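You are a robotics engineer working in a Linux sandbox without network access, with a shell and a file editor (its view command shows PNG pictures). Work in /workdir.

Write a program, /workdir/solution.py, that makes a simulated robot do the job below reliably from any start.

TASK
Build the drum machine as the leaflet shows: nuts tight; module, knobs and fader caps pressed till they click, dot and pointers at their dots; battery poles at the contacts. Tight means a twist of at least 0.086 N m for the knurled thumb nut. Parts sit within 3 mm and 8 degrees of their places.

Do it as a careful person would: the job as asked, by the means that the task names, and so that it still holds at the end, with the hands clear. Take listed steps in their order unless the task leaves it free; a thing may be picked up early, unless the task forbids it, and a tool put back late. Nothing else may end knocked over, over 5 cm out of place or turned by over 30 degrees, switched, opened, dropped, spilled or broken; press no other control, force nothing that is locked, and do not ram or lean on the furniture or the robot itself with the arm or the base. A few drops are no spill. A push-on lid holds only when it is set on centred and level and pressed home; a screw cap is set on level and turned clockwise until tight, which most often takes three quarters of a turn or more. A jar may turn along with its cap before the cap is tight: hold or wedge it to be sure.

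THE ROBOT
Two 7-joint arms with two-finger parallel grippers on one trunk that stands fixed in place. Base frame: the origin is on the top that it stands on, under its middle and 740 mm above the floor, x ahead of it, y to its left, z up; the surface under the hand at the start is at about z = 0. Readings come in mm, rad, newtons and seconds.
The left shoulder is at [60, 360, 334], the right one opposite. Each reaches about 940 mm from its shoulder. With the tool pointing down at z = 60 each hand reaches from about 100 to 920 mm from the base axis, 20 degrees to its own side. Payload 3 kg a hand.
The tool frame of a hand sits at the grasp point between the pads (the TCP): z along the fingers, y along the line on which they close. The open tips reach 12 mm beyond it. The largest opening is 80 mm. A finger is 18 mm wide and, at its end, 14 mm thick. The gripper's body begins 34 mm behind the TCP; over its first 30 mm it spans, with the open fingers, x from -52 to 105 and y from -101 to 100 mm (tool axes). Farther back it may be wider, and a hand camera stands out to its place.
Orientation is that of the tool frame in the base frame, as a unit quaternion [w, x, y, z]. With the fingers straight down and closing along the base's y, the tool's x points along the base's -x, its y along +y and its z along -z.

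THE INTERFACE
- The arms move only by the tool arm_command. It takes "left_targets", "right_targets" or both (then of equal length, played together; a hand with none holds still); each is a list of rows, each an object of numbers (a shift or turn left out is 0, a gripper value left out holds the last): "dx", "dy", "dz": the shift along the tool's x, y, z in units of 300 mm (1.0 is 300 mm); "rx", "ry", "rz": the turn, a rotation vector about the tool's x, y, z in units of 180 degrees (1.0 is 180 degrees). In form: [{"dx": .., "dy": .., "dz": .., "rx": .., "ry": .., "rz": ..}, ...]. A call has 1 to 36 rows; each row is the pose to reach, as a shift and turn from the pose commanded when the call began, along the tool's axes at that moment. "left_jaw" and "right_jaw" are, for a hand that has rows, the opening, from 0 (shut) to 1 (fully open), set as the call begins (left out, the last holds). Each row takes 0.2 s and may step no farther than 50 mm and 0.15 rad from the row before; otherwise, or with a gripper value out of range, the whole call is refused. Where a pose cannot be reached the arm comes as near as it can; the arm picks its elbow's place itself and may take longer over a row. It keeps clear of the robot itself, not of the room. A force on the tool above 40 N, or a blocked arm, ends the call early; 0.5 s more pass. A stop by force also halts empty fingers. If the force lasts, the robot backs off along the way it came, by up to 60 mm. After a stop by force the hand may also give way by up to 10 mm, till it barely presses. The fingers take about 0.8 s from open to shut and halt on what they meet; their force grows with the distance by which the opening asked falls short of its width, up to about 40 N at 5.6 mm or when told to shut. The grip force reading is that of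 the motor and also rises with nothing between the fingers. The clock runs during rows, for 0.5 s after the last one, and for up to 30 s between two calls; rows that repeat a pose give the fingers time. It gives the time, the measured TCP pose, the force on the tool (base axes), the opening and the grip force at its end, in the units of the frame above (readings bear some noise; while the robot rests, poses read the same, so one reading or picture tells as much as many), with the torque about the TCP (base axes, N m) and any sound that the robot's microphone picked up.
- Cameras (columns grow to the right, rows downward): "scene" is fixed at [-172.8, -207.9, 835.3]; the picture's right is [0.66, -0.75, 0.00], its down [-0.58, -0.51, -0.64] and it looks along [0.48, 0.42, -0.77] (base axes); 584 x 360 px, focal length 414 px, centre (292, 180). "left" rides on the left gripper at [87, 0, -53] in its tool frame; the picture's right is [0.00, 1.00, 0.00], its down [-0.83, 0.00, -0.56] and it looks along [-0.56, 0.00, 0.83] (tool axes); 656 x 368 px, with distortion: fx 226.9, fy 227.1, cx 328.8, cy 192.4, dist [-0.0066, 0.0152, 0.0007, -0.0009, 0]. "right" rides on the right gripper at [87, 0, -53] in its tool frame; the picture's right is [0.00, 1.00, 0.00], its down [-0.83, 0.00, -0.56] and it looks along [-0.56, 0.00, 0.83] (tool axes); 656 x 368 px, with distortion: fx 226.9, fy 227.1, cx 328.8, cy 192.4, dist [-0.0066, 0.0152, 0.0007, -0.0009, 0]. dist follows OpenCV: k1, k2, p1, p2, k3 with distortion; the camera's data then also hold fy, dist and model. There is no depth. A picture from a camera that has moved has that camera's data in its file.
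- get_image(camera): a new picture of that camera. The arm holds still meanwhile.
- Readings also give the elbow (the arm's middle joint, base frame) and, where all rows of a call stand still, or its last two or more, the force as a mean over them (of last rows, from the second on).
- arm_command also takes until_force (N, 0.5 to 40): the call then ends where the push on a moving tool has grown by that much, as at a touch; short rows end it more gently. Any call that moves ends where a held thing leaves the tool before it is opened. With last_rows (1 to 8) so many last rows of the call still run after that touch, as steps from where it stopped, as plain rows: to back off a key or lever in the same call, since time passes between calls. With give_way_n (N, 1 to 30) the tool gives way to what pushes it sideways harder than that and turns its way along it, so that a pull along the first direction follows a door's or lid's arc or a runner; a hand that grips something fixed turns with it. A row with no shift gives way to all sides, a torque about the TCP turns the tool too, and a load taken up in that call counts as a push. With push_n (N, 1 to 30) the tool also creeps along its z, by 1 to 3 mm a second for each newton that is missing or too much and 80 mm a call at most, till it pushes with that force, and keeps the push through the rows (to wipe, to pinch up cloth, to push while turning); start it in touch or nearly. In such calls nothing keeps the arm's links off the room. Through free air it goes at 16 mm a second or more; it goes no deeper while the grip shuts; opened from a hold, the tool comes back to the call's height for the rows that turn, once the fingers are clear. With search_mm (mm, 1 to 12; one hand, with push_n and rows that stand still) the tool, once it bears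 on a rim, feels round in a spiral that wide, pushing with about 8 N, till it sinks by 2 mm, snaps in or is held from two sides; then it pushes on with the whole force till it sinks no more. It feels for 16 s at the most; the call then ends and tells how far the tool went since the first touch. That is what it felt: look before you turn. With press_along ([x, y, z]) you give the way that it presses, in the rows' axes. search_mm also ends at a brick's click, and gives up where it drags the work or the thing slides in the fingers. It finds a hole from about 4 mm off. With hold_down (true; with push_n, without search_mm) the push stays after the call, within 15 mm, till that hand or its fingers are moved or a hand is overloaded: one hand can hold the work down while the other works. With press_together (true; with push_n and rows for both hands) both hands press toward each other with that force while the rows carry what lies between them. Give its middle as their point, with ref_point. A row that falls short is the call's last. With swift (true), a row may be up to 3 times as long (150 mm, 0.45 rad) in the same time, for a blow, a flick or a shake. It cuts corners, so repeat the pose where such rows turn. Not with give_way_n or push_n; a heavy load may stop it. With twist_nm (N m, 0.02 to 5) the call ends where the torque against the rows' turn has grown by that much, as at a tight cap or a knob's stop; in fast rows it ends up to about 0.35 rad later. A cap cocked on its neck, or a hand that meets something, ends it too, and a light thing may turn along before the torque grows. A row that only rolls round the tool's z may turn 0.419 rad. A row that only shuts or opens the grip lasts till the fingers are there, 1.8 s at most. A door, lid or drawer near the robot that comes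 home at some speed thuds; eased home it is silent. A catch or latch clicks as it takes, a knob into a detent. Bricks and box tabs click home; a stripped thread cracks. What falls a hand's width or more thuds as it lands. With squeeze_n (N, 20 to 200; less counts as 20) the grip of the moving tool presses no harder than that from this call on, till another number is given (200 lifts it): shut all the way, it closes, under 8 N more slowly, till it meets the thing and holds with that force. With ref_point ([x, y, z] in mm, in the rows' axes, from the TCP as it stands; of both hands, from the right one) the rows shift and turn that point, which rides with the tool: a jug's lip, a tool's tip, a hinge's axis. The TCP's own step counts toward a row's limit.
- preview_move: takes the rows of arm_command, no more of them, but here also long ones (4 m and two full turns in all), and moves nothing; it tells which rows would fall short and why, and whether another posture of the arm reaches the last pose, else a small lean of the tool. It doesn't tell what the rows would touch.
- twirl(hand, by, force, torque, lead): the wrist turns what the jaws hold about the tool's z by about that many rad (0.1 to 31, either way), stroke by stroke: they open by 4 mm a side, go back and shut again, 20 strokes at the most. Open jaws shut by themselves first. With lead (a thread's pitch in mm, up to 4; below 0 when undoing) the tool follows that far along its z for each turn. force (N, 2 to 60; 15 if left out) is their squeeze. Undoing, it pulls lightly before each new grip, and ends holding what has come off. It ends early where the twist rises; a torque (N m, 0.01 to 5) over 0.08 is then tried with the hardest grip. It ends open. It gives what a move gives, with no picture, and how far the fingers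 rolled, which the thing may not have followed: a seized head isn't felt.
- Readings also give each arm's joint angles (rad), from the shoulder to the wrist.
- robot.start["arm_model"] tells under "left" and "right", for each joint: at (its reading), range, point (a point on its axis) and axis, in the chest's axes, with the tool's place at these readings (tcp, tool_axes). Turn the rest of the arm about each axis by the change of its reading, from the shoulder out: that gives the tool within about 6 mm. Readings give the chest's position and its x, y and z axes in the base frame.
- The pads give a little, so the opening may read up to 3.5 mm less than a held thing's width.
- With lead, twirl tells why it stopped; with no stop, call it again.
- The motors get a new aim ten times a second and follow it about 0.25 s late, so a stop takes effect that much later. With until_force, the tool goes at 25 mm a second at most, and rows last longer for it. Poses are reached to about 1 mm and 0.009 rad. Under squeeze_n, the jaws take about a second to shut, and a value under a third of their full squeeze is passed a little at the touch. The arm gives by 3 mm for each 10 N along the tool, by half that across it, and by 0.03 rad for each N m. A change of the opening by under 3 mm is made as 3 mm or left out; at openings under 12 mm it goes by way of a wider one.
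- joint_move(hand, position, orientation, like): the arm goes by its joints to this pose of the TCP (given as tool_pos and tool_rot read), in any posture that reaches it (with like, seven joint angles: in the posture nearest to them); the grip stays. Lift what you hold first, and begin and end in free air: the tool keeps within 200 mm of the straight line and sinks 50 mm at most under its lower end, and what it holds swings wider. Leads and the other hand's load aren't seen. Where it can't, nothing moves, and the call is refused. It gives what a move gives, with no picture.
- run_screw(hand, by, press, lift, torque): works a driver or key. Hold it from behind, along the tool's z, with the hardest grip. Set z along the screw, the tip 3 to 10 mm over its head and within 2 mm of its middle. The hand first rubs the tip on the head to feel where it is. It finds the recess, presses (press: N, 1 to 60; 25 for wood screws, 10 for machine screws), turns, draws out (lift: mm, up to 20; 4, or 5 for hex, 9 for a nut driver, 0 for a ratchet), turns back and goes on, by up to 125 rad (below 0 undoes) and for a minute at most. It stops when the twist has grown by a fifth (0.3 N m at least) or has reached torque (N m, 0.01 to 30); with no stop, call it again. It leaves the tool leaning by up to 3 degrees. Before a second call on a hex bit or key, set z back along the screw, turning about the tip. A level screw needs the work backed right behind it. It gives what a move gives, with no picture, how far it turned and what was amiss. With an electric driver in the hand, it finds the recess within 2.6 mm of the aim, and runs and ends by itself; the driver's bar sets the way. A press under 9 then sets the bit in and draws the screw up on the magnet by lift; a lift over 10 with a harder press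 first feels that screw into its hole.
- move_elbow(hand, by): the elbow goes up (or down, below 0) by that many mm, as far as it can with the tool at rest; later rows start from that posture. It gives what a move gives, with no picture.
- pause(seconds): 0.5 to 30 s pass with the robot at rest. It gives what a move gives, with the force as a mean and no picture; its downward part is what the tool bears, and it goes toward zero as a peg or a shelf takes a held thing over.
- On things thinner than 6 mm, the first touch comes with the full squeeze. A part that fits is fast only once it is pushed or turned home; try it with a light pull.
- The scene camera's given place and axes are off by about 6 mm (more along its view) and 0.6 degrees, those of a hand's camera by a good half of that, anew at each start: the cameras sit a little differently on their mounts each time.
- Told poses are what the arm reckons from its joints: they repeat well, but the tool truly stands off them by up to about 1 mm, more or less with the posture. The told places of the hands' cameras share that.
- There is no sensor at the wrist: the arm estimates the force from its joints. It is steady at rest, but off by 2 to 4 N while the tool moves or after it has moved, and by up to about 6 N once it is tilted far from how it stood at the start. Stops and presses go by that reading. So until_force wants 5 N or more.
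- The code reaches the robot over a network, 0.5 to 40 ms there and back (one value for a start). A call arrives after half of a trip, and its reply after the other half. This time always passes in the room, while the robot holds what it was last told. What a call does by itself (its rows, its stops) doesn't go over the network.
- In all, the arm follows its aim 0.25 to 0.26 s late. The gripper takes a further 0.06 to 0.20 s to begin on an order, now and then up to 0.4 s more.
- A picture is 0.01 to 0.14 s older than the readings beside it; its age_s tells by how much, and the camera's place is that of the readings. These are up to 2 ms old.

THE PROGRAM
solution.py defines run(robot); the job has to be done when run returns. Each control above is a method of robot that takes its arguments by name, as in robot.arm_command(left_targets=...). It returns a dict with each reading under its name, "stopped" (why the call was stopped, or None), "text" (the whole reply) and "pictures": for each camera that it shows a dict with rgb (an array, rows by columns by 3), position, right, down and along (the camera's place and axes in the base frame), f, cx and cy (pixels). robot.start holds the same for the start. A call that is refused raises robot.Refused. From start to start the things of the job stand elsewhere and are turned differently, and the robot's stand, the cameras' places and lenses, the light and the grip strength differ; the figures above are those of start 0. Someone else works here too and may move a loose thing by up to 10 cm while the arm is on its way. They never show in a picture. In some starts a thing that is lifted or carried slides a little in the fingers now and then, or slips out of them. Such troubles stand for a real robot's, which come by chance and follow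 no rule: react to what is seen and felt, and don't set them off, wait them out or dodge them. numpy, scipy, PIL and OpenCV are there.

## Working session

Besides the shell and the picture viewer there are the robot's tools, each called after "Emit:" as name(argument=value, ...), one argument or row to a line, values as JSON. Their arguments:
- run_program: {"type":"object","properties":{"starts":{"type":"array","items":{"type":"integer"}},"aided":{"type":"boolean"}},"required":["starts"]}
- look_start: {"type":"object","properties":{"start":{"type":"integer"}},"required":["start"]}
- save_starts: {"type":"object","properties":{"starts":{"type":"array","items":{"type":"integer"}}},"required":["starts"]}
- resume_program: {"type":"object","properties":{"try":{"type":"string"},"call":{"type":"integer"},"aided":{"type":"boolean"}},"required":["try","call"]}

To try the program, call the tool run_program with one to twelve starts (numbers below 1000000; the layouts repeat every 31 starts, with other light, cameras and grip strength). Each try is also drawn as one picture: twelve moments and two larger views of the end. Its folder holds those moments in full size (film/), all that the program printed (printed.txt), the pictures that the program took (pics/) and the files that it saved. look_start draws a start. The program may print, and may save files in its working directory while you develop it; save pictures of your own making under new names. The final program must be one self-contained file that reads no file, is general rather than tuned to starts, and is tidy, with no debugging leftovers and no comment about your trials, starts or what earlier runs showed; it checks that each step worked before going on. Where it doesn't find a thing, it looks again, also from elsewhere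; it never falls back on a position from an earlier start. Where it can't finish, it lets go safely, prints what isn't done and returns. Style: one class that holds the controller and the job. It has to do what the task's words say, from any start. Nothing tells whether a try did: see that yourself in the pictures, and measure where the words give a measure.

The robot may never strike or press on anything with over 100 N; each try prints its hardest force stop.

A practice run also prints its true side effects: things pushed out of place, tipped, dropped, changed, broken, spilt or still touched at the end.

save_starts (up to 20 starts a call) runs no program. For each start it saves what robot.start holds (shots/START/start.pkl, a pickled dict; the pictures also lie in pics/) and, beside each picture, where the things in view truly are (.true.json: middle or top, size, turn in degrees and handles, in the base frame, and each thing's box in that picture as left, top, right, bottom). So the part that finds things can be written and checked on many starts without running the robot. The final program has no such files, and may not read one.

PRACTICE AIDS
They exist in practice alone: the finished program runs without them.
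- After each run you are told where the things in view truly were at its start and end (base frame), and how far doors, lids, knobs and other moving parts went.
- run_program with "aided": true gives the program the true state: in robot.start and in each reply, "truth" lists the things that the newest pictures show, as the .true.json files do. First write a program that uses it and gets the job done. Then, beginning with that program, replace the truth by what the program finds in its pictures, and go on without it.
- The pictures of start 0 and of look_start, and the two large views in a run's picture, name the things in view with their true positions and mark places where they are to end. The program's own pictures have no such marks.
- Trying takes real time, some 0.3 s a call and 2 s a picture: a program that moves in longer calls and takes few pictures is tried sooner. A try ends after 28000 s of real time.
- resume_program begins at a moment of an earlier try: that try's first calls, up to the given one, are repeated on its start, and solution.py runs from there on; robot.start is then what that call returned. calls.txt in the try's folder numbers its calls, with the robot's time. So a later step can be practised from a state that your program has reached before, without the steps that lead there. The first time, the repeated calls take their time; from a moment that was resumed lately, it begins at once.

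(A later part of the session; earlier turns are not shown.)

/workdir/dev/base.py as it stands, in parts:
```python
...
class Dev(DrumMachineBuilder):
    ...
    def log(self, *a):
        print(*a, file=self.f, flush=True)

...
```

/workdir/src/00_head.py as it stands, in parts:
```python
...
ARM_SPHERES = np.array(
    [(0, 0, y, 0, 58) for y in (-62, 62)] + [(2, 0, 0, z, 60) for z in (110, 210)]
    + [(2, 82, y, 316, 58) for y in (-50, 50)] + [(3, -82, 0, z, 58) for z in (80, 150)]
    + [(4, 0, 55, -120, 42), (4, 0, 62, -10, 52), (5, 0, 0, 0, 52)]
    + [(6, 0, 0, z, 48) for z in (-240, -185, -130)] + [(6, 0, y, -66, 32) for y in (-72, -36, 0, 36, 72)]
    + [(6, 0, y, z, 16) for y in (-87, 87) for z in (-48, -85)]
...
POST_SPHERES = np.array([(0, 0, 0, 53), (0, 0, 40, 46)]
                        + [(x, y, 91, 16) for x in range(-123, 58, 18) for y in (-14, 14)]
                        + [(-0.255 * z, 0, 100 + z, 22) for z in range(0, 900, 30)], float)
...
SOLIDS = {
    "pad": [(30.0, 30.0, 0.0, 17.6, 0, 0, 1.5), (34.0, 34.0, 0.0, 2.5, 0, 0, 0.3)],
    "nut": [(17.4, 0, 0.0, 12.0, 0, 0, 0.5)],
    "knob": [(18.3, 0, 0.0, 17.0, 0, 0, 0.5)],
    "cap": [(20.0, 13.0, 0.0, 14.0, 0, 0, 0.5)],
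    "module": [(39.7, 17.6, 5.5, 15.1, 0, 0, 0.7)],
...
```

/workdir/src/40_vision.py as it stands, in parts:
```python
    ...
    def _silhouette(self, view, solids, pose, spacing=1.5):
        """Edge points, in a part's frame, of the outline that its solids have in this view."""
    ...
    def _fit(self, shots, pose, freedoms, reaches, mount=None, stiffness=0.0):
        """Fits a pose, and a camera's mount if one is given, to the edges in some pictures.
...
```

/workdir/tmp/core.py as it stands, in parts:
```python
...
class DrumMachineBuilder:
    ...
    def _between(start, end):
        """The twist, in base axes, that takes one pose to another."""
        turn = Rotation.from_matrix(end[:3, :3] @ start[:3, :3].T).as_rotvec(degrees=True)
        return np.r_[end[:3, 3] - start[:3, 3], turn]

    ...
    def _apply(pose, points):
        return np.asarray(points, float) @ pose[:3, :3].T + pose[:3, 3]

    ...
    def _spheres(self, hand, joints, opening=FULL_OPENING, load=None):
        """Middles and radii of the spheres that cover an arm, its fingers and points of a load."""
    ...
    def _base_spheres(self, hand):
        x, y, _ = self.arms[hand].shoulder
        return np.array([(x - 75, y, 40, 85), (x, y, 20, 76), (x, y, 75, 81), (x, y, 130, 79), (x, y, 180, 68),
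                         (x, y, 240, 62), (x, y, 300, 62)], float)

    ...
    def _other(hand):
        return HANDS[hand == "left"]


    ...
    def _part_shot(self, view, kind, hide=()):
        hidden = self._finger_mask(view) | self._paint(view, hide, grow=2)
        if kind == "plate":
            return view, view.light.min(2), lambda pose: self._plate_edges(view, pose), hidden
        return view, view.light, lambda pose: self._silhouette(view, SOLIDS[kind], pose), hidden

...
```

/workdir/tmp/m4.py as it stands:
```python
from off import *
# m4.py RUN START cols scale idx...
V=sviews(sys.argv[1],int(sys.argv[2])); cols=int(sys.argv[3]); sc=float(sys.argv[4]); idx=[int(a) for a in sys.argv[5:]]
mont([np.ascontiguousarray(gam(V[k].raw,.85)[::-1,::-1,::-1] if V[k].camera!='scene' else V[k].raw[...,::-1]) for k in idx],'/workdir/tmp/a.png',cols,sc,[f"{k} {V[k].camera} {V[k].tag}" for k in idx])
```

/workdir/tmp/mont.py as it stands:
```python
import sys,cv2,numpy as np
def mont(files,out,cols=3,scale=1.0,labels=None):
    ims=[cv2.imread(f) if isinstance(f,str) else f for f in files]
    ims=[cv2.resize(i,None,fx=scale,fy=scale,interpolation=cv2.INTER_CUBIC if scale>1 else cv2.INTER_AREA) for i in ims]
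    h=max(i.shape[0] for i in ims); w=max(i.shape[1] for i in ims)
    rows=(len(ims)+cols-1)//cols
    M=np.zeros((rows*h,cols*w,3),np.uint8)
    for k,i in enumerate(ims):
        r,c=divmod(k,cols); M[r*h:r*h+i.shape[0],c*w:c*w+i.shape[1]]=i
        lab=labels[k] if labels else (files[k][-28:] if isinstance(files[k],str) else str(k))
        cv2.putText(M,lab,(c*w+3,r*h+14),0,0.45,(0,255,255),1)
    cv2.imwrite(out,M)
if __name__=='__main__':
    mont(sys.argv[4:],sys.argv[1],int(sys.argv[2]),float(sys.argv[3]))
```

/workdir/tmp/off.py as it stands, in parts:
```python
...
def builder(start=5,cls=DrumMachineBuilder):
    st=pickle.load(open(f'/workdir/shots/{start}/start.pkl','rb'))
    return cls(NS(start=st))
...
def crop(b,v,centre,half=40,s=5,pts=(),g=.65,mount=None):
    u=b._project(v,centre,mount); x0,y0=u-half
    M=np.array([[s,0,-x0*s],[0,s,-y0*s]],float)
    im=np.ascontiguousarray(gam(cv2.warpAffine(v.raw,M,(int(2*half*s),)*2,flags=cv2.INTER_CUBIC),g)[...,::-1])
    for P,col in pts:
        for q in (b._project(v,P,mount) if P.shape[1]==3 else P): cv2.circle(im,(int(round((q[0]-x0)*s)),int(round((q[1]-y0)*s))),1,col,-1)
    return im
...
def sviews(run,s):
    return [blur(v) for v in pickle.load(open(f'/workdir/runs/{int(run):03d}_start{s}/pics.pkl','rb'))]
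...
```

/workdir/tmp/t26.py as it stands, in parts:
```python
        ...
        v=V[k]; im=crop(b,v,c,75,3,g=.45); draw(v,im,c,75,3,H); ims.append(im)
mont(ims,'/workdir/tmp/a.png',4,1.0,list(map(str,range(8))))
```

Emit:
run_program(
  starts=[5,3,1,14],
  aided=true,
)

```text
start 5: the program ran to its end; ended at 232 s after 146 calls; force stops 0; side effects: dm battery is still touched; picture: runs/030_start5/film.png
truly, at the start (base frame, mm): drum machine case middle [310.0, 31.0, 26.0], turned -90.0 degrees; square battery middle [477.0, 198.0, 9.0], turned 57.0 degrees; red drum pad middle [259.0, -200.0, 9.0], turned -8.0 degrees; blue drum pad middle [153.0, -231.0, 9.0], turned 45.0 degrees; yellow drum pad middle [148.0, -18.0, 9.0], turned 89.0 degrees; blue drum pad middle [235.0, -140.0, 9.0], turned 112.0 degrees; yellow drum pad middle [344.0, -243.0, 9.0], turned -2.0 degrees; red drum pad middle [527.0, -225.0, 9.0], turned 11.0 degrees; face plate middle [275.0, 324.0, 9.0], turned -35.0 degrees; sound module middle [539.0, 363.0, 8.0], turned -86.0 degrees; knurled thumb nut middle [315.0, -161.0, 6.0], turned 88.0 degrees; knurled thumb nut middle [536.0, -362.0, 6.0], turned 61.0 degrees; knurled thumb nut middle [281.0, -261.0, 6.0], turned 92.0 degrees; knurled thumb nut middle [375.0, -163.0, 6.0], turned 127.0 degrees; black pointer knob middle [481.0, 4.0, 9.0], turned 19.0 degrees; teal pointer knob middle [451.0, -274.0, 9.0], turned 102.0 degrees
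truly, at the end (base frame, mm): drum machine case middle [310.0, 31.0, 26.0], turned -90.0 degrees; square battery middle [471.0, 186.0, 8.0], turned 54.0 degrees; red drum pad middle [259.0, -200.0, 9.0], turned -8.0 degrees; blue drum pad middle [153.0, -231.0, 9.0], turned 45.0 degrees; yellow drum pad middle [148.0, -18.0, 9.0], turned 89.0 degrees; blue drum pad middle [235.0, -140.0, 9.0], turned 112.0 degrees; yellow drum pad middle [344.0, -243.0, 9.0], turned -2.0 degrees; red drum pad middle [527.0, -225.0, 9.0], turned 11.0 degrees; face plate middle [275.0, 324.0, 9.0], turned -35.0 degrees; sound module middle [338.0, -16.0, 25.0], turned -90.0 degrees; knurled thumb nut middle [315.0, -161.0, 6.0], turned 88.0 degrees; knurled thumb nut middle [536.0, -362.0, 6.0], turned 61.0 degrees; knurled thumb nut middle [281.0, -261.0, 6.0], turned 92.0 degrees; knurled thumb nut middle [375.0, -163.0, 6.0], turned 127.0 degrees; black pointer knob middle [481.0, 4.0, 9.0], turned 19.0 degrees; teal pointer knob middle [451.0, -274.0, 9.0], turned 102.0 degrees
ild()
    ~~~~~~~~~~^^
  File "solution.py", line 1541, in build
    self._complete(self._attempt, step)
    ~~~~~~~~~~~~~~^^^^^^^^^^^^^^^^^^^^^
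  File "solution.py", line 1531, in _complete
    return action(*arguments)
  File "solution.py", line 1766, in _attempt
    self.guard('attempt', super()._attempt, step)
    ~~~~~~~~~~^^^^^^^^^^^^^^^^^^^^^^^^^^^^^^^^^^^
  File "solution.py", line 1761, in guard
    if self.troubles > self.MAXTROUBLE: raise RuntimeError('too many troubles')
                                        ^^^^^^^^^^^^^^^^^^^^^^^^^^^^^^^^^^^^^^^
RuntimeError: too many troubles

start 3: the program ran to its end; ended at 301 s after 198 calls; force stops 0; side effects: none; picture: runs/030_start3/film.png
truly, at the start (base frame, mm): drum machine case middle [317.0, 93.0, 26.0], turned -90.0 degrees; square battery middle [462.0, 131.0, 9.0], turned 164.0 degrees; red drum pad middle [169.0, -135.0, 9.0], turned -28.0 degrees; blue drum pad middle [155.0, -27.0, 9.0], turned -72.0 degrees; yellow drum pad middle [160.0, -234.0, 9.0], turned -104.0 degrees; blue drum pad middle [236.0, -68.0, 9.0], turned -81.0 degrees; yellow drum pad middle [373.0, -200.0, 9.0], turned -69.0 degrees; red drum pad middle [483.0, -172.0, 9.0], turned -142.0 degrees; face plate middle [352.0, 349.0, 9.0], turned -88.0 degrees; sound module middle [538.0, 371.0, 8.0], turned -19.0 degrees; knurled thumb nut middle [298.0, -210.0, 6.0], turned -11.0 degrees; knurled thumb nut middle [215.0, -201.0, 6.0], turned -104.0 degrees; knurled thumb nut middle [340.0, -107.0, 6.0], turned -28.0 degrees; knurled thumb nut middle [106.0, -128.0, 6.0], turned -45.0 degrees; black pointer knob middle [448.0, 44.0, 9.0], turned -145.0 degrees; teal pointer knob middle [482.0, -112.0, 9.0], turned -87.0 degrees
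truly, at the end (base frame, mm): drum machine case middle [317.0, 92.0, 26.0], turned -91.0 degrees; yellow drum pad middle [160.0, -234.0, 9.0], turned -104.0 degrees; face plate middle [352.0, 349.0, 9.0], turned -88.0 degrees; sound module middle [346.0, 46.0, 25.0], turned -91.0 degrees; knurled thumb nut middle [298.0, -210.0, 6.0], turned -11.0 degrees; knurled thumb nut middle [215.0, -201.0, 6.0], turned -104.0 degrees; knurled thumb nut middle [340.0, -107.0, 6.0], turned -28.0 degrees; knurled thumb nut middle [106.0, -128.0, 6.0], turned -45.0 degrees; black pointer knob middle [448.0, 44.0, 9.0], turned -145.0 degrees; teal pointer knob middle [482.0, -112.0, 9.0], turned -87.0 degrees; teal pointer knob middle [415.0, -272.0, 9.0], turned -93.0 degrees; fader cap middle [389.0, -130.0, 7.0], turned 158.0 degrees; fader cap middle [557.0, -192.0, 7.0], turned 132.0 degrees; cream block middle [235.0, -343.0, 15.0], turned -90.0 degrees; yellow block middle [310.0, -343.0, 25.0], turned -95.0 degrees; cream block middle [235.0, -415.0, 15.0], turned -93.0 degrees
ild()
    ~~~~~~~~~~^^
  File "solution.py", line 1541, in build
    self._complete(self._attempt, step)
    ~~~~~~~~~~~~~~^^^^^^^^^^^^^^^^^^^^^
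  File "solution.py", line 1531, in _complete
    return action(*arguments)
  File "solution.py", line 1766, in _attempt
    self.guard('attempt', super()._attempt, step)
    ~~~~~~~~~~^^^^^^^^^^^^^^^^^^^^^^^^^^^^^^^^^^^
  File "solution.py", line 1761, in guard
    if self.troubles > self.MAXTROUBLE: raise RuntimeError('too many troubles')
                                        ^^^^^^^^^^^^^^^^^^^^^^^^^^^^^^^^^^^^^^^
RuntimeError: too many troubles

start 1: the program ran to its end; ended at 275 s after 151 calls; force stops 0; side effects: dm module is still touched; picture: runs/030_start1/film.png
truly, at the start (base frame, mm): drum machine case middle [320.0, 85.0, 26.0], turned -90.0 degrees; square battery middle [468.0, 160.0, 9.0], turned 79.0 degrees; red drum pad middle [150.0, -36.0, 9.0], turned 155.0 degrees; blue drum pad middle [229.0, -85.0, 9.0], turned 13.0 degrees; yellow drum pad middle [518.0, -175.0, 9.0], turned 88.0 degrees; blue drum pad middle [479.0, -87.0, 9.0], turned 129.0 degrees; yellow drum pad middle [599.0, -253.0, 9.0], turned 142.0 degrees; red drum pad middle [213.0, -248.0, 9.0], turned 97.0 degrees; face plate middle [278.0, 417.0, 9.0], turned 122.0 degrees; knurled thumb nut middle [459.0, 62.0, 6.0], turned 128.0 degrees; knurled thumb nut middle [178.0, 74.0, 6.0], turned 30.0 degrees; knurled thumb nut middle [113.0, -218.0, 6.0], turned 116.0 degrees; knurled thumb nut middle [253.0, -150.0, 6.0], turned 23.0 degrees; black pointer knob middle [318.0, -93.0, 9.0], turned -45.0 degrees; teal pointer knob middle [324.0, -174.0, 9.0], turned -113.0 degrees; black pointer knob middle [408.0, -101.0, 9.0], turned 92.0 degrees
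truly, at the end (base frame, mm): drum machine case middle [316.0, 85.0, 26.0], turned -91.0 degrees; square battery middle [468.0, 160.0, 9.0], turned 79.0 degrees; red drum pad middle [150.0, -36.0, 9.0], turned 155.0 degrees; blue drum pad middle [229.0, -85.0, 9.0], turned 13.0 degrees; yellow drum pad middle [518.0, -175.0, 9.0], turned 88.0 degrees; blue drum pad middle [479.0, -87.0, 9.0], turned 129.0 degrees; yellow drum pad middle [599.0, -253.0, 9.0], turned 142.0 degrees; red drum pad middle [213.0, -248.0, 9.0], turned 97.0 degrees; face plate middle [278.0, 417.0, 9.0], turned 122.0 degrees; sound module middle [344.0, 39.0, 26.0], turned -91.0 degrees; knurled thumb nut middle [459.0, 62.0, 6.0], turned 128.0 degrees; knurled thumb nut middle [178.0, 74.0, 6.0], turned 30.0 degrees; knurled thumb nut middle [113.0, -218.0, 6.0], turned 116.0 degrees; knurled thumb nut middle [253.0, -150.0, 6.0], turned 23.0 degrees; black pointer knob middle [318.0, -93.0, 9.0], turned -45.0 degrees; teal pointer knob middle [324.0, -174.0, 9.0], turned -113.0 degrees
ild()
    ~~~~~~~~~~^^
  File "solution.py", line 1541, in build
    self._complete(self._attempt, step)
    ~~~~~~~~~~~~~~^^^^^^^^^^^^^^^^^^^^^
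  File "solution.py", line 1531, in _complete
    return action(*arguments)
  File "solution.py", line 1766, in _attempt
    self.guard('attempt', super()._attempt, step)
    ~~~~~~~~~~^^^^^^^^^^^^^^^^^^^^^^^^^^^^^^^^^^^
  File "solution.py", line 1761, in guard
    if self.troubles > self.MAXTROUBLE: raise RuntimeError('too many troubles')
                                        ^^^^^^^^^^^^^^^^^^^^^^^^^^^^^^^^^^^^^^^
RuntimeError: too many troubles

start 14: the program ran to its end; ended at 362 s after 201 calls; force stops 0; side effects: dm battery is still touched; picture: runs/030_start14/film.png
truly, at the start (base frame, mm): drum machine case middle [316.0, 106.0, 26.0], turned -90.0 degrees; square battery middle [468.0, 41.0, 9.0], turned 26.0 degrees; red drum pad middle [489.0, 173.0, 9.0], turned -105.0 degrees; blue drum pad middle [468.0, -28.0, 9.0], turned 24.0 degrees; yellow drum pad middle [235.0, -116.0, 9.0], turned -80.0 degrees; blue drum pad middle [317.0, -92.0, 9.0], turned 36.0 degrees; face plate middle [360.0, 488.0, 9.0], turned 67.0 degrees; sound module middle [482.0, 282.0, 8.0], turned -9.0 degrees; knurled thumb nut middle [440.0, 193.0, 6.0], turned 79.0 degrees; knurled thumb nut middle [250.0, -199.0, 6.0], turned -172.0 degrees; knurled thumb nut middle [512.0, -291.0, 6.0], turned -83.0 degrees; knurled thumb nut middle [559.0, -233.0, 6.0], turned 180.0 degrees; black pointer knob middle [370.0, -88.0, 9.0], turned -144.0 degrees; teal pointer knob middle [333.0, -150.0, 9.0], turned -24.0 degrees; black pointer knob middle [412.0, -137.0, 9.0], turned -69.0 degrees; teal pointer knob middle [351.0, -219.0, 9.0], turned -139.0 degrees
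truly, at the end (base frame, mm): drum machine case middle [316.0, 106.0, 26.0], turned -90.0 degrees; square battery middle [338.0, 123.0, 32.0], turned 92.0 degrees; red drum pad middle [489.0, 173.0, 9.0], turned -105.0 degrees; blue drum pad middle [468.0, -28.0, 9.0], turned 24.0 degrees; yellow drum pad middle [235.0, -116.0, 9.0], turned -80.0 degrees; blue drum pad middle [317.0, -92.0, 9.0], turned 36.0 degrees; yellow drum pad middle [115.0, -191.0, 9.0], turned 54.0 degrees; red drum pad middle [166.0, 92.0, 9.0], turned 56.0 degrees; face plate middle [360.0, 488.0, 9.0], turned 67.0 degrees; sound module middle [344.0, 59.0, 25.0], turned -90.0 degrees; knurled thumb nut middle [440.0, 193.0, 6.0], turned 79.0 degrees; knurled thumb nut middle [559.0, -233.0, 6.0], turned 180.0 degrees; black pointer knob middle [370.0, -88.0, 9.0], turned -144.0 degrees; teal pointer knob middle [333.0, -150.0, 9.0], turned -24.0 degrees; black pointer knob middle [412.0, -137.0, 9.0], turned -69.0 degrees; teal pointer knob middle [351.0, -219.0, 9.0], turned -139.0 degrees
ild()
    ~~~~~~~~~~^^
  File "solution.py", line 1541, in build
    self._complete(self._attempt, step)
    ~~~~~~~~~~~~~~^^^^^^^^^^^^^^^^^^^^^
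  File "solution.py", line 1531, in _complete
    return action(*arguments)
  File "solution.py", line 1766, in _attempt
    self.guard('attempt', super()._attempt, step)
    ~~~~~~~~~~^^^^^^^^^^^^^^^^^^^^^^^^^^^^^^^^^^^
  File "solution.py", line 1761, in guard
    if self.troubles > self.MAXTROUBLE: raise RuntimeError('too many troubles')
                                        ^^^^^^^^^^^^^^^^^^^^^^^^^^^^^^^^^^^^^^^
RuntimeError: too many troubles
```

```bash
cd /workdir && cat > lg.sh <<'EOF'
#!/bin/bash
# ./lg.sh RUN START : a run's log without joints/torques
d=$(ls -d /workdir/runs/$1_start${2:-*} | tail -1); echo $d
sed -E "s/ q\[[^]]*\]//; s/ T\[[^]]*\]//; s/'(left|right)_targets': /n/; s/'(left|right)_jaw'/jaw/; s/arm_c //; s/ r[0-9]+\.[0-9]//; s/; the commanded pose is now the measured one//g; s/'until_force'/uf/; s/ t0\.[0-4]//; s/ +/ /g; s/stopped: .*//; s/\[ /[/g" $d/log.txt
EOF
./lg.sh 030 5 | sed -n '/LOOSE/,$p' | head -64 | cut -c1-200
```

```text
LOOSE 19 [('plate', 'cream', 1.0), ('knob', 'black', 3.4), ('knob', 'black', 3.0)]
STEP 0 module purple t83 real 86 call 48
 HOVER left [538.78 363.53 0. ] y-84.0 grip 0 0 cost 0.2
 #49 joint l {} -> [523.7 278.5 279.9] y-111.5 F[-0.2, -0.1, 1.5] w80.0 g0.0 t91 
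 #50 joint l {} -> [538.2 363.4 93.8] y-84.1 F[0.0, 0.6, 0.7] w80.0 g0.0 t92 
 #51 l {n1} -> [538.4 363.3 94.2] y-84.2 F[0.0, 0.6, 0.6] w80.0 g0.0 t93 
 #52 pic 16 left hover module
 fit 1 3 [538.55 363.79 0. ] y-86.0 d [-0.22 0.26 0. 0. 0. -2.03] 70 0.95
 fit 1 3 [538.56 363.8 0. ] y-86.1 d [0.01 0.01 0. 0. 0. -0.06] 70 0.95
 #53 l {uf: 12, n4, jaw: 29.6} -> [539. 363.9 19.2] y-86.0 F[0.7, -0.7, 1.2] w29.7 g0.1 t97 
 #54 l {'squeeze_n': 200, n1, jaw: 0.0} -> [539. 363.9 19.2] y-86.0 F[1.0, -0.7, 1.4] w17.0 g31.9 t98 
 #55 pic 17 left grasp module
 fit 1 3 [539.18 363.77 0. ] y-86.0 d [0.15 -0.06 0. 0. 0. 0.1 ] 25 0.96
 fit 1 3 [539.19 363.77 0. ] y-85.9 d [0.01 -0.01 0. 0. 0. 0.06] 25 0.96
 #56 l {n2} -> [538.3 364. 94.4] y-86.0 F[0.7, 0.2, 0.4] w17.0 g31.9 t99 
 HELD [-0.15 -0.18 19.2 ] y-0.1
 #57 joint l {} -> [489.1 219.3 162.6] y-83.8 F[0.6, 0.7, -0.2] w17.0 g31.5 t100 
 #58 joint l {} -> [339.1 -14.9 93.6] y-90.5 F[0.9, 0.1, -0.6] w17.0 g32.2 t102 
 #59 l {n1} -> [339. -14.8 94.7] y-90.5 F[0.6, 0.2, -0.8] w17.0 g32.2 t103 
 #60 pic 18 left seat module
 fit 1 3 [339.24 -14.25 74.61] y-90.4 d [0.01 0.64 -0.89 0.01 -0. 0. ] 17 0.65
 fit 2 3 [310.23 31.47 0. ] y-90.4 d [-0.01 -0.04 0. 0. 0. -0.07] 289 0.94
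 #61 l {uf: 12, n4} -> [338.7 -14.7 47.1] y-90.5 F[1.1, 0.0, 1.2] w17.0 g31.9 t106 
 ALIGNED [0.02 0.11 0.1 -0.16 0.16 -0.02]
 #62 l {uf: 9, n6} -> [338.5 -14.4 41.9] y-90.5 F[0.2, 0.0, 3.8] w17.0 g32.2 t108 STOP stopped in row 5 (left hand): the force on the tool changed by as much as was asked; the commanded pose now lies 
 #63 l {'push_n': 8, 'search_mm': 3, n3} -> [338.2 -14.5 38.9] y-89.8 F[0.4, 0.8, 3.0] w17.0 g31.9 t115 STOP stopped in row 3 (left hand): it sank and bears again, or is held from two sides the left t
 INSERTED module foot-rest 1.5 off [-0.52 0.09 2.5 -0.4 -0.08 0.67]
 #64 l {'push_n': 24, n10} -> [338.3 -14.3 37.9] y-89.9 t0.5 F[-5.6, 7.9, 25.4] w17.0 g31.7 t117 heard: snap
 #65 l {n1, jaw: 22.0} -> [338.3 -14.1 37.8] y-89.9 t0.5 F[0.4, -0.2, 0.7] w22.1 g0.0 t119 
 #66 l {n3} -> [338. -13.7 88.4] y-89.8 t0.5 F[0.2, -0.1, 0.8] w22.1 g0.0 t120 
 #67 pic 19 left verify module
 TRUTH drum machine case [310.0, 31.0, 26.0] -90.0 0 [0.0, 52.0]
 TRUTH sound module [338.0, -16.0, 25.0] -90.0 0 [17.0, 32.0]
STEP 1 battery orange t120 real 125 call 67
 HOVER left [477.71 199.98 0. ] y60.0 grip 270 0 cost 0.1
 #68 joint l {} -> [477.6 200.1 97.1] y-30.0 F[-0.3, 0.1, 0.9] w22.1 g0.0 t123 
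 #69 l {n1} -> [477.5 200. 97.1] y-30.2 F[-0.3, 0.1, 1.0] w22.1 g0.0 t124 
 #70 pic 20 left hover battery
MOVED battery orange [477.71 199.98] [481.05 207.49]
 fit 1 3 [484.93 210.56 0. ] y-123.6 d [3.88 3.06 0. 0. 0. -3.55] 62 0.67
 fit 1 3 [484.93 210.56 0. ] y-123.6 d [-0. 0. 0. 0. 0. -0.01] 62 0.67
 HOVER left [484.93 210.56 0. ] y-123.6 grip 90 0 cost 0.0
 #71 joint l {} -> [485.5 210.9 97. ] y-33.5 F[0.4, -1.6, 0.3] w22.1 g0.1 t126 
 #72 l {n1} -> [485. 210.5 96.9] y-33.4 F[0.0, -1.9, 0.9] w22.1 g0.0 t126 
 #73 pic 21 left hover battery
 fit 1 3 [484.75 210.41 0. ] y-123.0 d [-0.19 -0.15 0. 0. 0. 0.51] 58 0.63
 fit 1 3 [484.74 210.41 0. ] y-123.0 d [-0. -0. 0. 0. 0. -0.01] 59 0.64
 #74 l {uf: 12, n4, jaw: 57.6} -> [485.6 209.8 29.2] y-32.9 F[0.3, -0.5, 2.6] w57.3 g0.3 t130 STOP stopped in row 4 (left hand): the force on the tool changed by as much as was asked; the commanded po
TROUBLE attempt the left hand did not arrive: stopped in row 4 (left hand): the force on the tool changed by as much as was asked; the commanded pose now lies on the row's line, as far along as the to
 #75 l {n1, jaw: 62.3} -> [484.9 209.9 29.4] y-32.9 F[0.7, -0.5, 1.2] w62.1 g0.0 t131 
 #76 l {n3} -> [484.7 210.3 96.6] y-32.9 F[0.3, -0.9, -0.1] w62.1 g0.0 t132 
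STEP 1 battery orange t132 real 136 call 76
 HOVER left [484.74 210.41 0. ] y-123.0 grip 90 0 cost 0.0
 #77 joint l {} -> [484.8 210.2 97.3] y-32.9 F[0.6, 0.0, -0.1] w62.1 g0.1 t134 
 #78 l {n1} -> [484.8 210.2 97.2] y-32.9 F[0.7, 0.0, -0.3] w62.1 g0.1 t135 
 #79 pic 22 left hover battery
 fit 1 3 [483.96 209.15 0. ] y-123.3 d [-0.79 -1.25 0. 0. 0. -0.3 ] 55 0.6
 fit 1 3 [483.95 209.16 0. ] y-123.2 d [-0. 0.01 0. 0. 0. 0.12] 55 0.6
 #80 l {uf: 12, n4, jaw: 57.6} -> [484.6 208.5 29.2] y-33.0 F[0.1, -0.4, 2.5] w57.3 g0.8 t139 STOP stopped in row 4 (left hand): the force on the tool changed by as much as was asked; the commanded po
TROUBLE attempt the left hand did not arrive: stopped in row 4 (left hand): the force on the tool changed by as much as was asked; the commanded pose now lies on the row's line, as far along as the to
 #81 l {n1, jaw: 62.3} -> [484.6 208.6 29.3] y-32.9 F[-0.1, 0.1, 1.6] w62.1 g0.0 t140 
 #82 l {n3} -> [483.6 209.5 96.3] y-32.9 F[0.3, -0.4, 0.0] w62.3 g0.0 t141 
STEP 1 battery orange t141 real 143 call 82
 HOVER left [483.95 209.16 0. ] y-123.2 grip 90 0 cost 0.0
```

```bash
cd /workdir && cat > tmp/cr.py <<'EOF'
# cr.py RUN START half scale cols idx[:x,y,z].. -> crops about the point under the tool (or given point), with the held/loose model drawn
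from off import *
run,s,half,sc,cols=sys.argv[1],int(sys.argv[2]),int(sys.argv[3]),float(sys.argv[4]),int(sys.argv[5])
b=builder(s if s<31 else s%31); V=sviews(run,s); ims=[]
for a in sys.argv[6:]:
    i,_,p=a.partition(':'); v=V[int(i)]; b.mount[v.camera]=v.mount
    if p: c=np.array(eval(p),float)
    elif v.held or 'grasp' in v.tag: c=v.tool[:3,3]+v.tool[:3,2]*12
    elif 'verify' in v.tag: c=np.r_[v.tool[:2,3],40]
    else: c=np.r_[v.tool[:2,3],8]
    pts=[]
    if v.held: pts=[(b._apply(v.tool@v.held[1],b._silhouette(v,SOLIDS[v.held[0]],v.tool@v.held[1],3)[:,:3]),(0,255,255))]
    im=crop(b,v,c,half,sc,pts); cv2.putText(im,f'{i} {v.tag}',(3,14),0,.45,(255,255,255),1); ims.append(im)
while len(ims)%cols: ims.append(ims[0]*0)
cv2.imwrite('/workdir/tmp/a.png',np.vstack([np.hstack(ims[i:i+cols]) for i in range(0,len(ims),cols)]))
EOF
cd tmp && python3 cr.py 030 5 70 2.5 3 17 18 20; cd ..; for s in 3 1 14; do ./lg.sh 030 $s | grep -E "STEP|TROUBLE|HOVER|MOVED|NEW|GONE|INSERTED|SLIP|RELAY|HELD|TRUTH" | head -24 | cut -c1-150; done
```

```text
 TRUTH drum machine case [317.0, 93.0, 26.0] -90.0 0 [0.0, 52.0]
STEP 0 module purple t86 real 89 call 49
 HOVER left [538.24 370.89 0. ] y-18.0 grip 0 0 cost 0.6
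 HELD [-0.59 -0. 19.6 ] y-0.1
 INSERTED module foot-rest 0.1 off [0.2 0.31 1.1 0.23 0.03 0.05]
 TRUTH drum machine case [316.0, 93.0, 26.0] -91.0 0 [0.0, 52.0]
 TRUTH sound module [345.0, 46.0, 25.0] -91.0 0 [17.0, 32.0]
STEP 1 battery orange t121 real 122 call 70
 HOVER right [460.48 132.14 0. ] y162.0 grip 180 0 cost 0.6
 HELD [0.01 1.24 22.8 ] y179.1
 INSERTED battery foot-rest 0.3 off [-1.81 -0.18 0.3 0.6 0.17 1.17]
 TRUTH drum machine case [317.0, 92.0, 26.0] -91.0 0 [0.0, 52.0]
 TRUTH square battery [346.0, 124.0, 27.0] -90.0 0 [18.0, 35.0]
STEP 2 pad blue t161 real 162 call 91
 HOVER right [236.35 -67.83 -0. ] y12.0 grip 90 0 cost 0.2
 HELD [-1.37 -0.52 23.3 ] y88.7
 INSERTED pad foot-rest 0.6 off [0.45 0.2 2.6 0.25 0.09 -0.09]
 TRUTH drum machine case [317.0, 92.0, 26.0] -91.0 0 [0.0, 52.0]
 TRUTH blue drum pad [299.0, 135.0, 37.0] -91.0 0 [28.0, 46.0]
STEP 3 pad yellow t182 real 184 call 108
 HOVER right [373.37 -199.75 -0. ] y24.0 grip 0 0 cost 0.2
 HELD [0.93 -0.49 23.4 ] y-1.0
 INSERTED pad foot-rest 1.7 off [0.61 -0.2 3.7 0. -0.06 -0.14]
 TRUTH drum machine case [317.0, 92.0, 26.0] -91.0 0 [0.0, 52.0]
 TRUTH drum machine case [320.0, 85.0, 26.0] -90.0 0 [0.0, 52.0]
STEP 0 module purple t83 real 84 call 48
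 HOVER left [448.93 498.53 0. ] y-174.0 grip 0 0 cost 0.2
 HELD [-0.04 -0.1 19.2 ] y-0.4
 INSERTED module foot-rest 2.5 off [-0.77 0.36 3.5 0.14 -0.36 1.02]
TROUBLE attempt the module does not go into its seat @ ['_insert', '_insert']
STEP 0 module purple t117 real 118 call 63
 INSERTED module foot-rest 2.4 off [-0.62 0.14 3.4 0.23 -0.12 1.44]
TROUBLE attempt the module does not go into its seat @ ['_insert', '_insert']
STEP 0 module purple t132 real 135 call 71
 INSERTED module foot-rest 2.7 off [-0.43 1.17 3.7 -0.67 -0.52 0.01]
TROUBLE attempt the module does not go into its seat @ ['_insert', '_insert']
STEP 0 module purple t144 real 146 call 78
 INSERTED module foot-rest 2.5 off [0.07 0.45 3.5 0.47 -0.05 -0.16]
TROUBLE attempt the module does not go into its seat @ ['_insert', '_insert']
STEP 0 module purple t158 real 161 call 86
 INSERTED module foot-rest 2.2 off [0.75 0.81 3.2 0.39 0.2 0.07]
TROUBLE attempt the module does not go into its seat @ ['_insert', '_insert']
STEP 0 module purple t172 real 178 call 93
 INSERTED module foot-rest 2.4 off [-0.97 -0.06 3.4 0.31 -0.2 0.69]
TROUBLE attempt the module does not go into its seat @ ['_insert', '_insert']
STEP 0 module purple t186 real 195 call 100
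 INSERTED module foot-rest 2.8 off [-0.3 0.88 3.8 -0.59 -0.6 0.89]
TROUBLE attempt the module does not go into its seat @ ['_insert', '_insert']
 TRUTH drum machine case [316.0, 106.0, 26.0] -90.0 0 [0.0, 52.0]
STEP 0 module purple t86 real 88 call 50
 HOVER left [483.11 282.91 0. ] y-12.0 grip 0 0 cost 0.4
 HELD [0.03 -0.54 19.6 ] y-0.2
 INSERTED module foot-rest -0.1 off [-0.78 -0.47 0.9 -0.01 -0.06 0.84]
 TRUTH drum machine case [316.0, 106.0, 26.0] -90.0 0 [0.0, 52.0]
 TRUTH sound module [345.0, 59.0, 25.0] -90.0 0 [17.0, 32.0]
STEP 1 battery orange t121 real 122 call 67
 HOVER right [472.18 45.74 0. ] y-156.0 grip 180 0 cost 0.5
MOVED battery orange [472.18 45.74] [481.06 48.23]
 HELD [0.15 -0.04 22.5 ] y180.0
 INSERTED battery foot-rest 5.0 off [-6.35 1.6 5. 0.35 -0.21 1.36]
TROUBLE attempt the battery does not go into its seat @ ['_insert', '_insert']
STEP 1 battery orange t156 real 157 call 86
 INSERTED battery foot-rest 4.3 off [0.33 -7.81 4.3 -0.3 -0.21 2.51]
TROUBLE attempt the battery does not go into its seat @ ['_insert', '_insert']
STEP 1 battery orange t178 real 181 call 101
 INSERTED battery foot-rest 4.4 off [-7.19 -2.49 4.4 -0.3 -0.21 2.01]
TROUBLE attempt the battery does not go into its seat @ ['_insert', '_insert']
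STEP 1 battery orange t193 real 198 call 109
 INSERTED battery foot-rest 4.1 off [0.61 -8.31 4.1 -0.22 -0.13 2.35]
TROUBLE attempt the battery does not go into its seat @ ['_insert', '_insert']
STEP 1 battery orange t212 real 221 call 121
 INSERTED battery foot-rest 4.1 off [0.77 -7.86 4.1 -0.14 -0.21 1.84]
```

View /workdir/tmp/a.png

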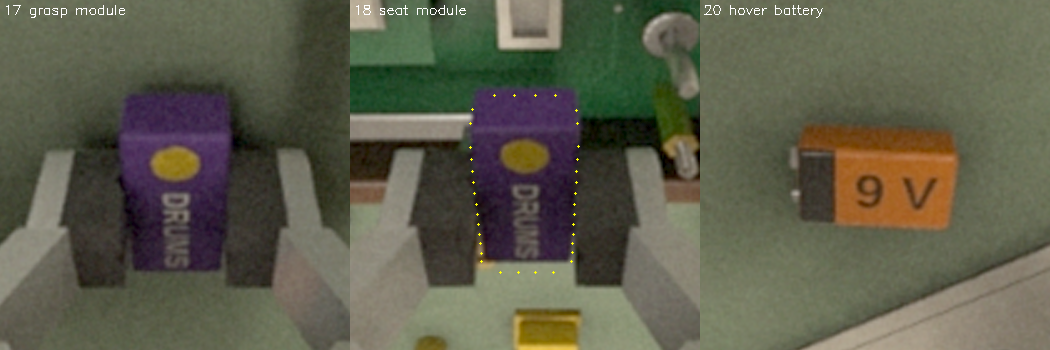

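```bash
cd /workdir && ./lg.sh 030 3 | grep -E "STEP|TROUBLE|HOVER|MOVED|NEW|GONE|INSERTED|SLIP|RELAY|HELD|TRUTH" | sed -n '25,50p' | cut -c1-150; cat > tmp/slide.py <<'EOF'
from off import *
run=sys.argv[1]
for s in map(int,sys.argv[2:]):
    b=builder(s%31); V=sviews(run,s); last=None
    for v in V:
        if 'grasp' in v.tag: ref=v; n=0
        if v.tag.startswith('seat') and v.held and v.held[0]!='plate':
            n+=1
            if n>1: continue
            kind,hp=v.held; b.mount[v.camera]=v.mount; out=f'{s} {v.index} {kind:7s}'
            for name,fr in (('z',[[0,0,1,0,0,0]]),('x',[[1,0,0,0,0,0]]),('zp',[[0,0,1,0,0,0],[0,0,0,0,1,0]]),('xzp',[[1,0,0,0,0,0],[0,0,1,0,0,0],[0,0,0,0,1,0]])):
                r=[]
                for w in (ref,v):
                    R=w.tool[:3,:3]; F=(np.array(fr,float).reshape(-1,2,3)@R.T).reshape(-1,6)
                    f=b._fit([b._part_shot(w,kind)],w.tool@hp,F,(8,5,3,2,2),stiffness=.02)
                    r.append((b._between(w.tool@hp,f.pose).reshape(2,3)@R).ravel())
                d=(r[1]-r[0])[np.abs(fr).sum(0)>0]
                out+=f' | {name} {d.round(1)} {f.share:.2f}'
            print(out)
EOF
cd tmp; python3 slide.py 030 5 3 1 14
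```

```text
 TRUTH yellow drum pad [299.0, 92.0, 37.0] -1.0 0 [28.0, 46.0]
STEP 4 pad red t200 real 204 call 123
 HOVER right [486.13 -168.32 0. ] y18.0 grip 0 0 cost 0.2
 HOVER right [483.14 -171.75 0. ] y38.0 grip 0 0 cost 0.0
 HELD [0.15 -0.05 23.1 ] y-1.6
 INSERTED pad foot-rest 0.9 off [-0.35 0.51 2.9 0.16 -0. -0.01]
 TRUTH drum machine case [317.0, 92.0, 26.0] -91.0 0 [0.0, 52.0]
 TRUTH red drum pad [299.0, 49.0, 37.0] -91.0 0 [28.0, 46.0]
STEP 5 pad red t222 real 231 call 142
 HOVER right [168.66 -134.66 -0. ] y60.0 grip 180 0 cost 2.2
 HELD [0.99 0.72 23.1 ] y179.9
 INSERTED pad foot-rest 1.8 off [0.66 0.33 3.8 -0.24 0.24 -0.12]
 TRUTH drum machine case [317.0, 92.0, 26.0] -91.0 0 [0.0, 52.0]
 TRUTH red drum pad [254.0, 136.0, 37.0] 179.0 0 [28.0, 46.0]
STEP 6 pad blue t252 real 270 call 160
 HOVER right [154.76 -27.04 -0. ] y18.0 grip 180 0 cost 0.3
MOVED pad yellow [159.31 -234.49] [159.53 -240.54]
 HELD [0.3 0.72 23.4 ] y179.7
 INSERTED pad foot-rest 1.1 off [-0.33 0.21 3.1 0.05 0.17 -0.14]
 TRUTH drum machine case [317.0, 92.0, 26.0] -91.0 0 [0.0, 52.0]
 TRUTH blue drum pad [253.0, 93.0, 37.0] 179.0 0 [28.0, 46.0]
STEP 7 pad yellow t274 real 298 call 177
 HOVER left [159.53 -240.54 0. ] y78.0 grip 180 0 cost 2.1
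TROUBLE attempt the left hand did not arrive: it fell short @ ['_fetch', '_grasp', '_grasp', '_expect_at']
STEP 7 pad yellow t292 real 314 call 185
 HOVER left [158.04 -244.68 0. ] y76.1 grip 180 0 cost 1.9
5 18 module  | z [1.9] 1.00 | x [1.5] 0.65 | zp [1.  5.9] 1.00 | xzp [0.7 0.5 6.3] 1.00
3 18 module  | z [0.1] 0.96 | x [0.2] 0.96 | zp [0.1 0.1] 0.96 | xzp [ 0.5 -0.2  0.5] 0.96
3 22 battery | z [0.7] 0.53 | x [0.8] 0.52 | zp [ 0.8 -0.1] 0.51 | xzp [ 4.9 -3.   4.9] 0.61
3 26 pad     | z [0.4] 0.63 | x [0.4] 0.63 | zp [ -0.4 -17.6] 0.36 | xzp [ 4.7 -3.6 -8.4] 0.66
3 30 pad     | z [-2.8] 0.38 | x [-3.9] 0.41 | zp [-2.  -5.5] 0.80 | xzp [ -2.4  -0.8 -10.2] 0.96
3 35 pad     | z [0.3] 0.45 | x [0.2] 0.45 | zp [-0.6 -2.4] 0.67 | xzp [-2.3  0.7 -7.5] 0.83
3 39 pad     | z [-0.9] 0.73 | x [-1.1] 0.75 | zp [ -0.4 -13. ] 0.74 | xzp [ 3.7 -2.5 -6.2] 0.69
3 43 pad     | z [-2.2] 0.46 | x [-1.4] 0.50 | zp [-2.  -1.8] 0.69 | xzp [ 2.1 -3.3  1.2] 0.79
1 18 module  | z [2.4] 0.93 | x [2.3] 0.58 | zp [2.6 0.8] 0.92 | xzp [2.3 1.  2.3] 0.92
14 18 module  | z [0.1] 0.88 | x [-0.3] 0.92 | zp [-1.1  5.5] 0.88 | xzp [ 1.8 -2.2  6.7] 0.96
14 22 battery | z [10.3] 0.41 | x [10.6] 0.24 | zp [4.2 3.1] 0.35 | xzp [-2.4  8.2 14.9] 0.62
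```

```bash
cd /workdir/tmp && python3 cr.py 030 3 70 2.2 4 21 22 25 26 29 30 42 43; cd ..; ./lg.sh 030 3 | sed -n '/STEP 7/,$p' | head -22 | cut -c1-330
```

```text
STEP 7 pad yellow t274 real 298 call 177
 HOVER left [159.53 -240.54 0. ] y78.0 grip 180 0 cost 2.1
 #178 joint r {} -> [620.1 -292.5 410.1] y20.5 F[0.1, 0.2, 0.6] w32.6 g0.1 t277 
 #179 joint r {} -> [312.8 -783.4 676. ] y-54.6 t6.8 F[-0.3, -0.3, 0.6] w32.6 g0.0 t280 
 #180 joint l {} -> [604.2 216. 524.9] y-15.9 F[-1.4, -0.6, 0.2] w22.1 g0.0 t283 
 #181 l {n18} -> [400.4 -177.2 247.7] y-72.8 t6.4 F[-0.3, -1.1, -0.1] w22.1 g0.1 t287 
 #182 l {n10} -> [163.2 -241. 99.8] y-101.4 F[1.6, -0.7, 1.0] w22.1 g0.1 t290 left hand out of reach, approached as far as the arm can: row 10 (row 10: the arm would meet the robot's body; short by 4.0 mm and 0.0 rad)
 #183 l {n1} -> [163.1 -241. 99.8] y-101.4 F[1.4, -1.0, 0.7] w22.1 g0.1 t290 
 #184 pic 45 left hover pad
 fit 1 3 [158.04 -244.68 0. ] y76.1 d [-1.49 -4.14 0. 0. 0. -1.86] 29 0.55
 #185 l {uf: 12, n4, jaw: 42.0} -> [163.1 -241. 99.7] y-101.4 F[1.3, -0.9, 0.8] w42.1 g0.0 t292 left hand out of reach, approached as far as the arm can: row 1 (row 1: the arm would meet the robot's body; short by 13.0 mm and 0.035 rad)
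TROUBLE attempt the left hand did not arrive: it fell short @ ['_fetch', '_grasp', '_grasp', '_expect_at']
STEP 7 pad yellow t292 real 314 call 185
 HOVER left [158.04 -244.68 0. ] y76.1 grip 180 0 cost 1.9
 #186 l {n1} -> [163.1 -241. 99.8] y-101.4 F[1.3, -0.9, 0.8] w42.1 g0.1 t292 left hand out of reach, approached as far as the arm can: row 1 (row 1: the arm would meet the robot's body; short by 6.0 mm and 0.035 rad)
TROUBLE attempt the left hand did not arrive: it fell short @ ['_fetch', '_hover', '_hover', '_view_from', '_travel', '_expect_at']
STEP 7 pad yellow t292 real 315 call 186
 HOVER left [158.04 -244.68 0. ] y76.1 grip 180 0 cost 1.9
 #187 l {n1} -> [163.1 -241. 99.8] y-101.4 F[1.4, -0.9, 0.8] w42.1 g0.1 t293 left hand out of reach, approached as far as the arm can: row 1 (row 1: the arm would meet the robot's body; short by 6.0 mm and 0.035 rad)
TROUBLE attempt the left hand did not arrive: it fell short @ ['_fetch', '_hover', '_hover', '_view_from', '_travel', '_expect_at']
STEP 7 pad yellow t293 real 315 call 187
 HOVER left [158.04 -244.68 0. ] y76.1 grip 180 0 cost 1.9
```

View /workdir/tmp/a.png

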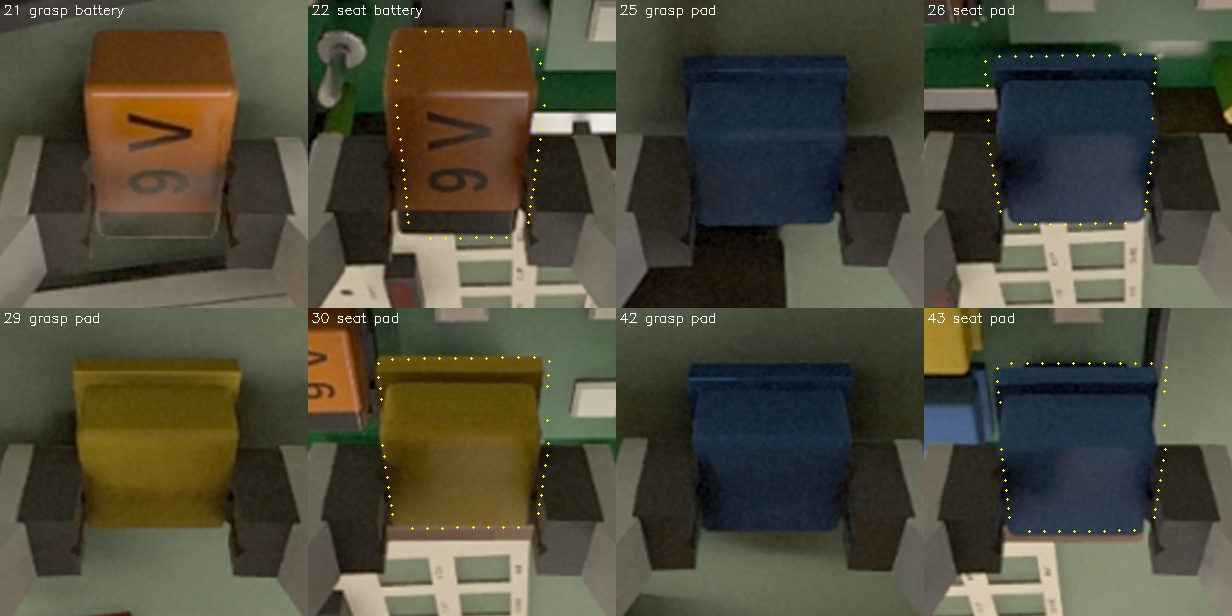

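```bash
cd /workdir/tmp && cat > gap.py <<'EOF'
from off import *
def near(b,h,q,oq,opening=80):
    m,r=b._spheres(h,q,opening); m=m[0]; o=b._other(h); om,orr=b._spheres(o,oq)
    for name,S in (('otherarm',np.c_[om[0],orr]),('otherbase',b._base_spheres(o)),('ownbase',b._base_spheres(h)),('post',POST_SPHERES)):
        k0=8 if name=='ownbase' else 0
        d=np.linalg.norm(m[k0:,None]-S[:,:3],axis=2)-r[k0:,None]-S[:,3]; i,j=np.unravel_index(d.argmin(),d.shape)
        print(f'  {name} {d.min():.0f} sphere {i+k0} {ARM_SPHERES[i+k0] if i+k0<len(ARM_SPHERES) else "finger"} at {m[i+k0].round()} vs {S[j].round()}')
if __name__=='__main__':
    run,s,i=sys.argv[1],int(sys.argv[2]),int(sys.argv[3]); b=builder(s%31); v=sviews(run,s)[i]; h=v.camera
    print(v.joints); near(b,h,v.joints[h],v.joints[b._other(h)],v.width)
EOF
python3 gap.py 030 3 45; python3 m4.py 030 3 1 1.5 45
```

```text
{'left': array([-1.58,  0.53,  0.18,  1.99, -0.14,  0.64,  0.47]), 'right': array([ 0.81, -0.14, -1.74,  1.11, -0.02,  2.01,  0.02])}
  otherarm 60 sphere 11 [   6.    0.    0. -240.   48.] at [ 162. -241.  340.] vs [  15. -317.  334.   58.]
  otherbase 31 sphere 14 [  6.   0. -72. -66.  32.] at [  92. -227.  166.] vs [  60. -360.  130.   79.]
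  ownbase 355 sphere 8 [   4.    0.   55. -120.   42.] at [173. -73. 403.] vs [ 60. 360. 300.  62.]
  post 105 sphere 4 [  2.  82. -50. 316.  58.] at [ 23. 124. 562.] vs [-107.    0.  520.   22.]
```

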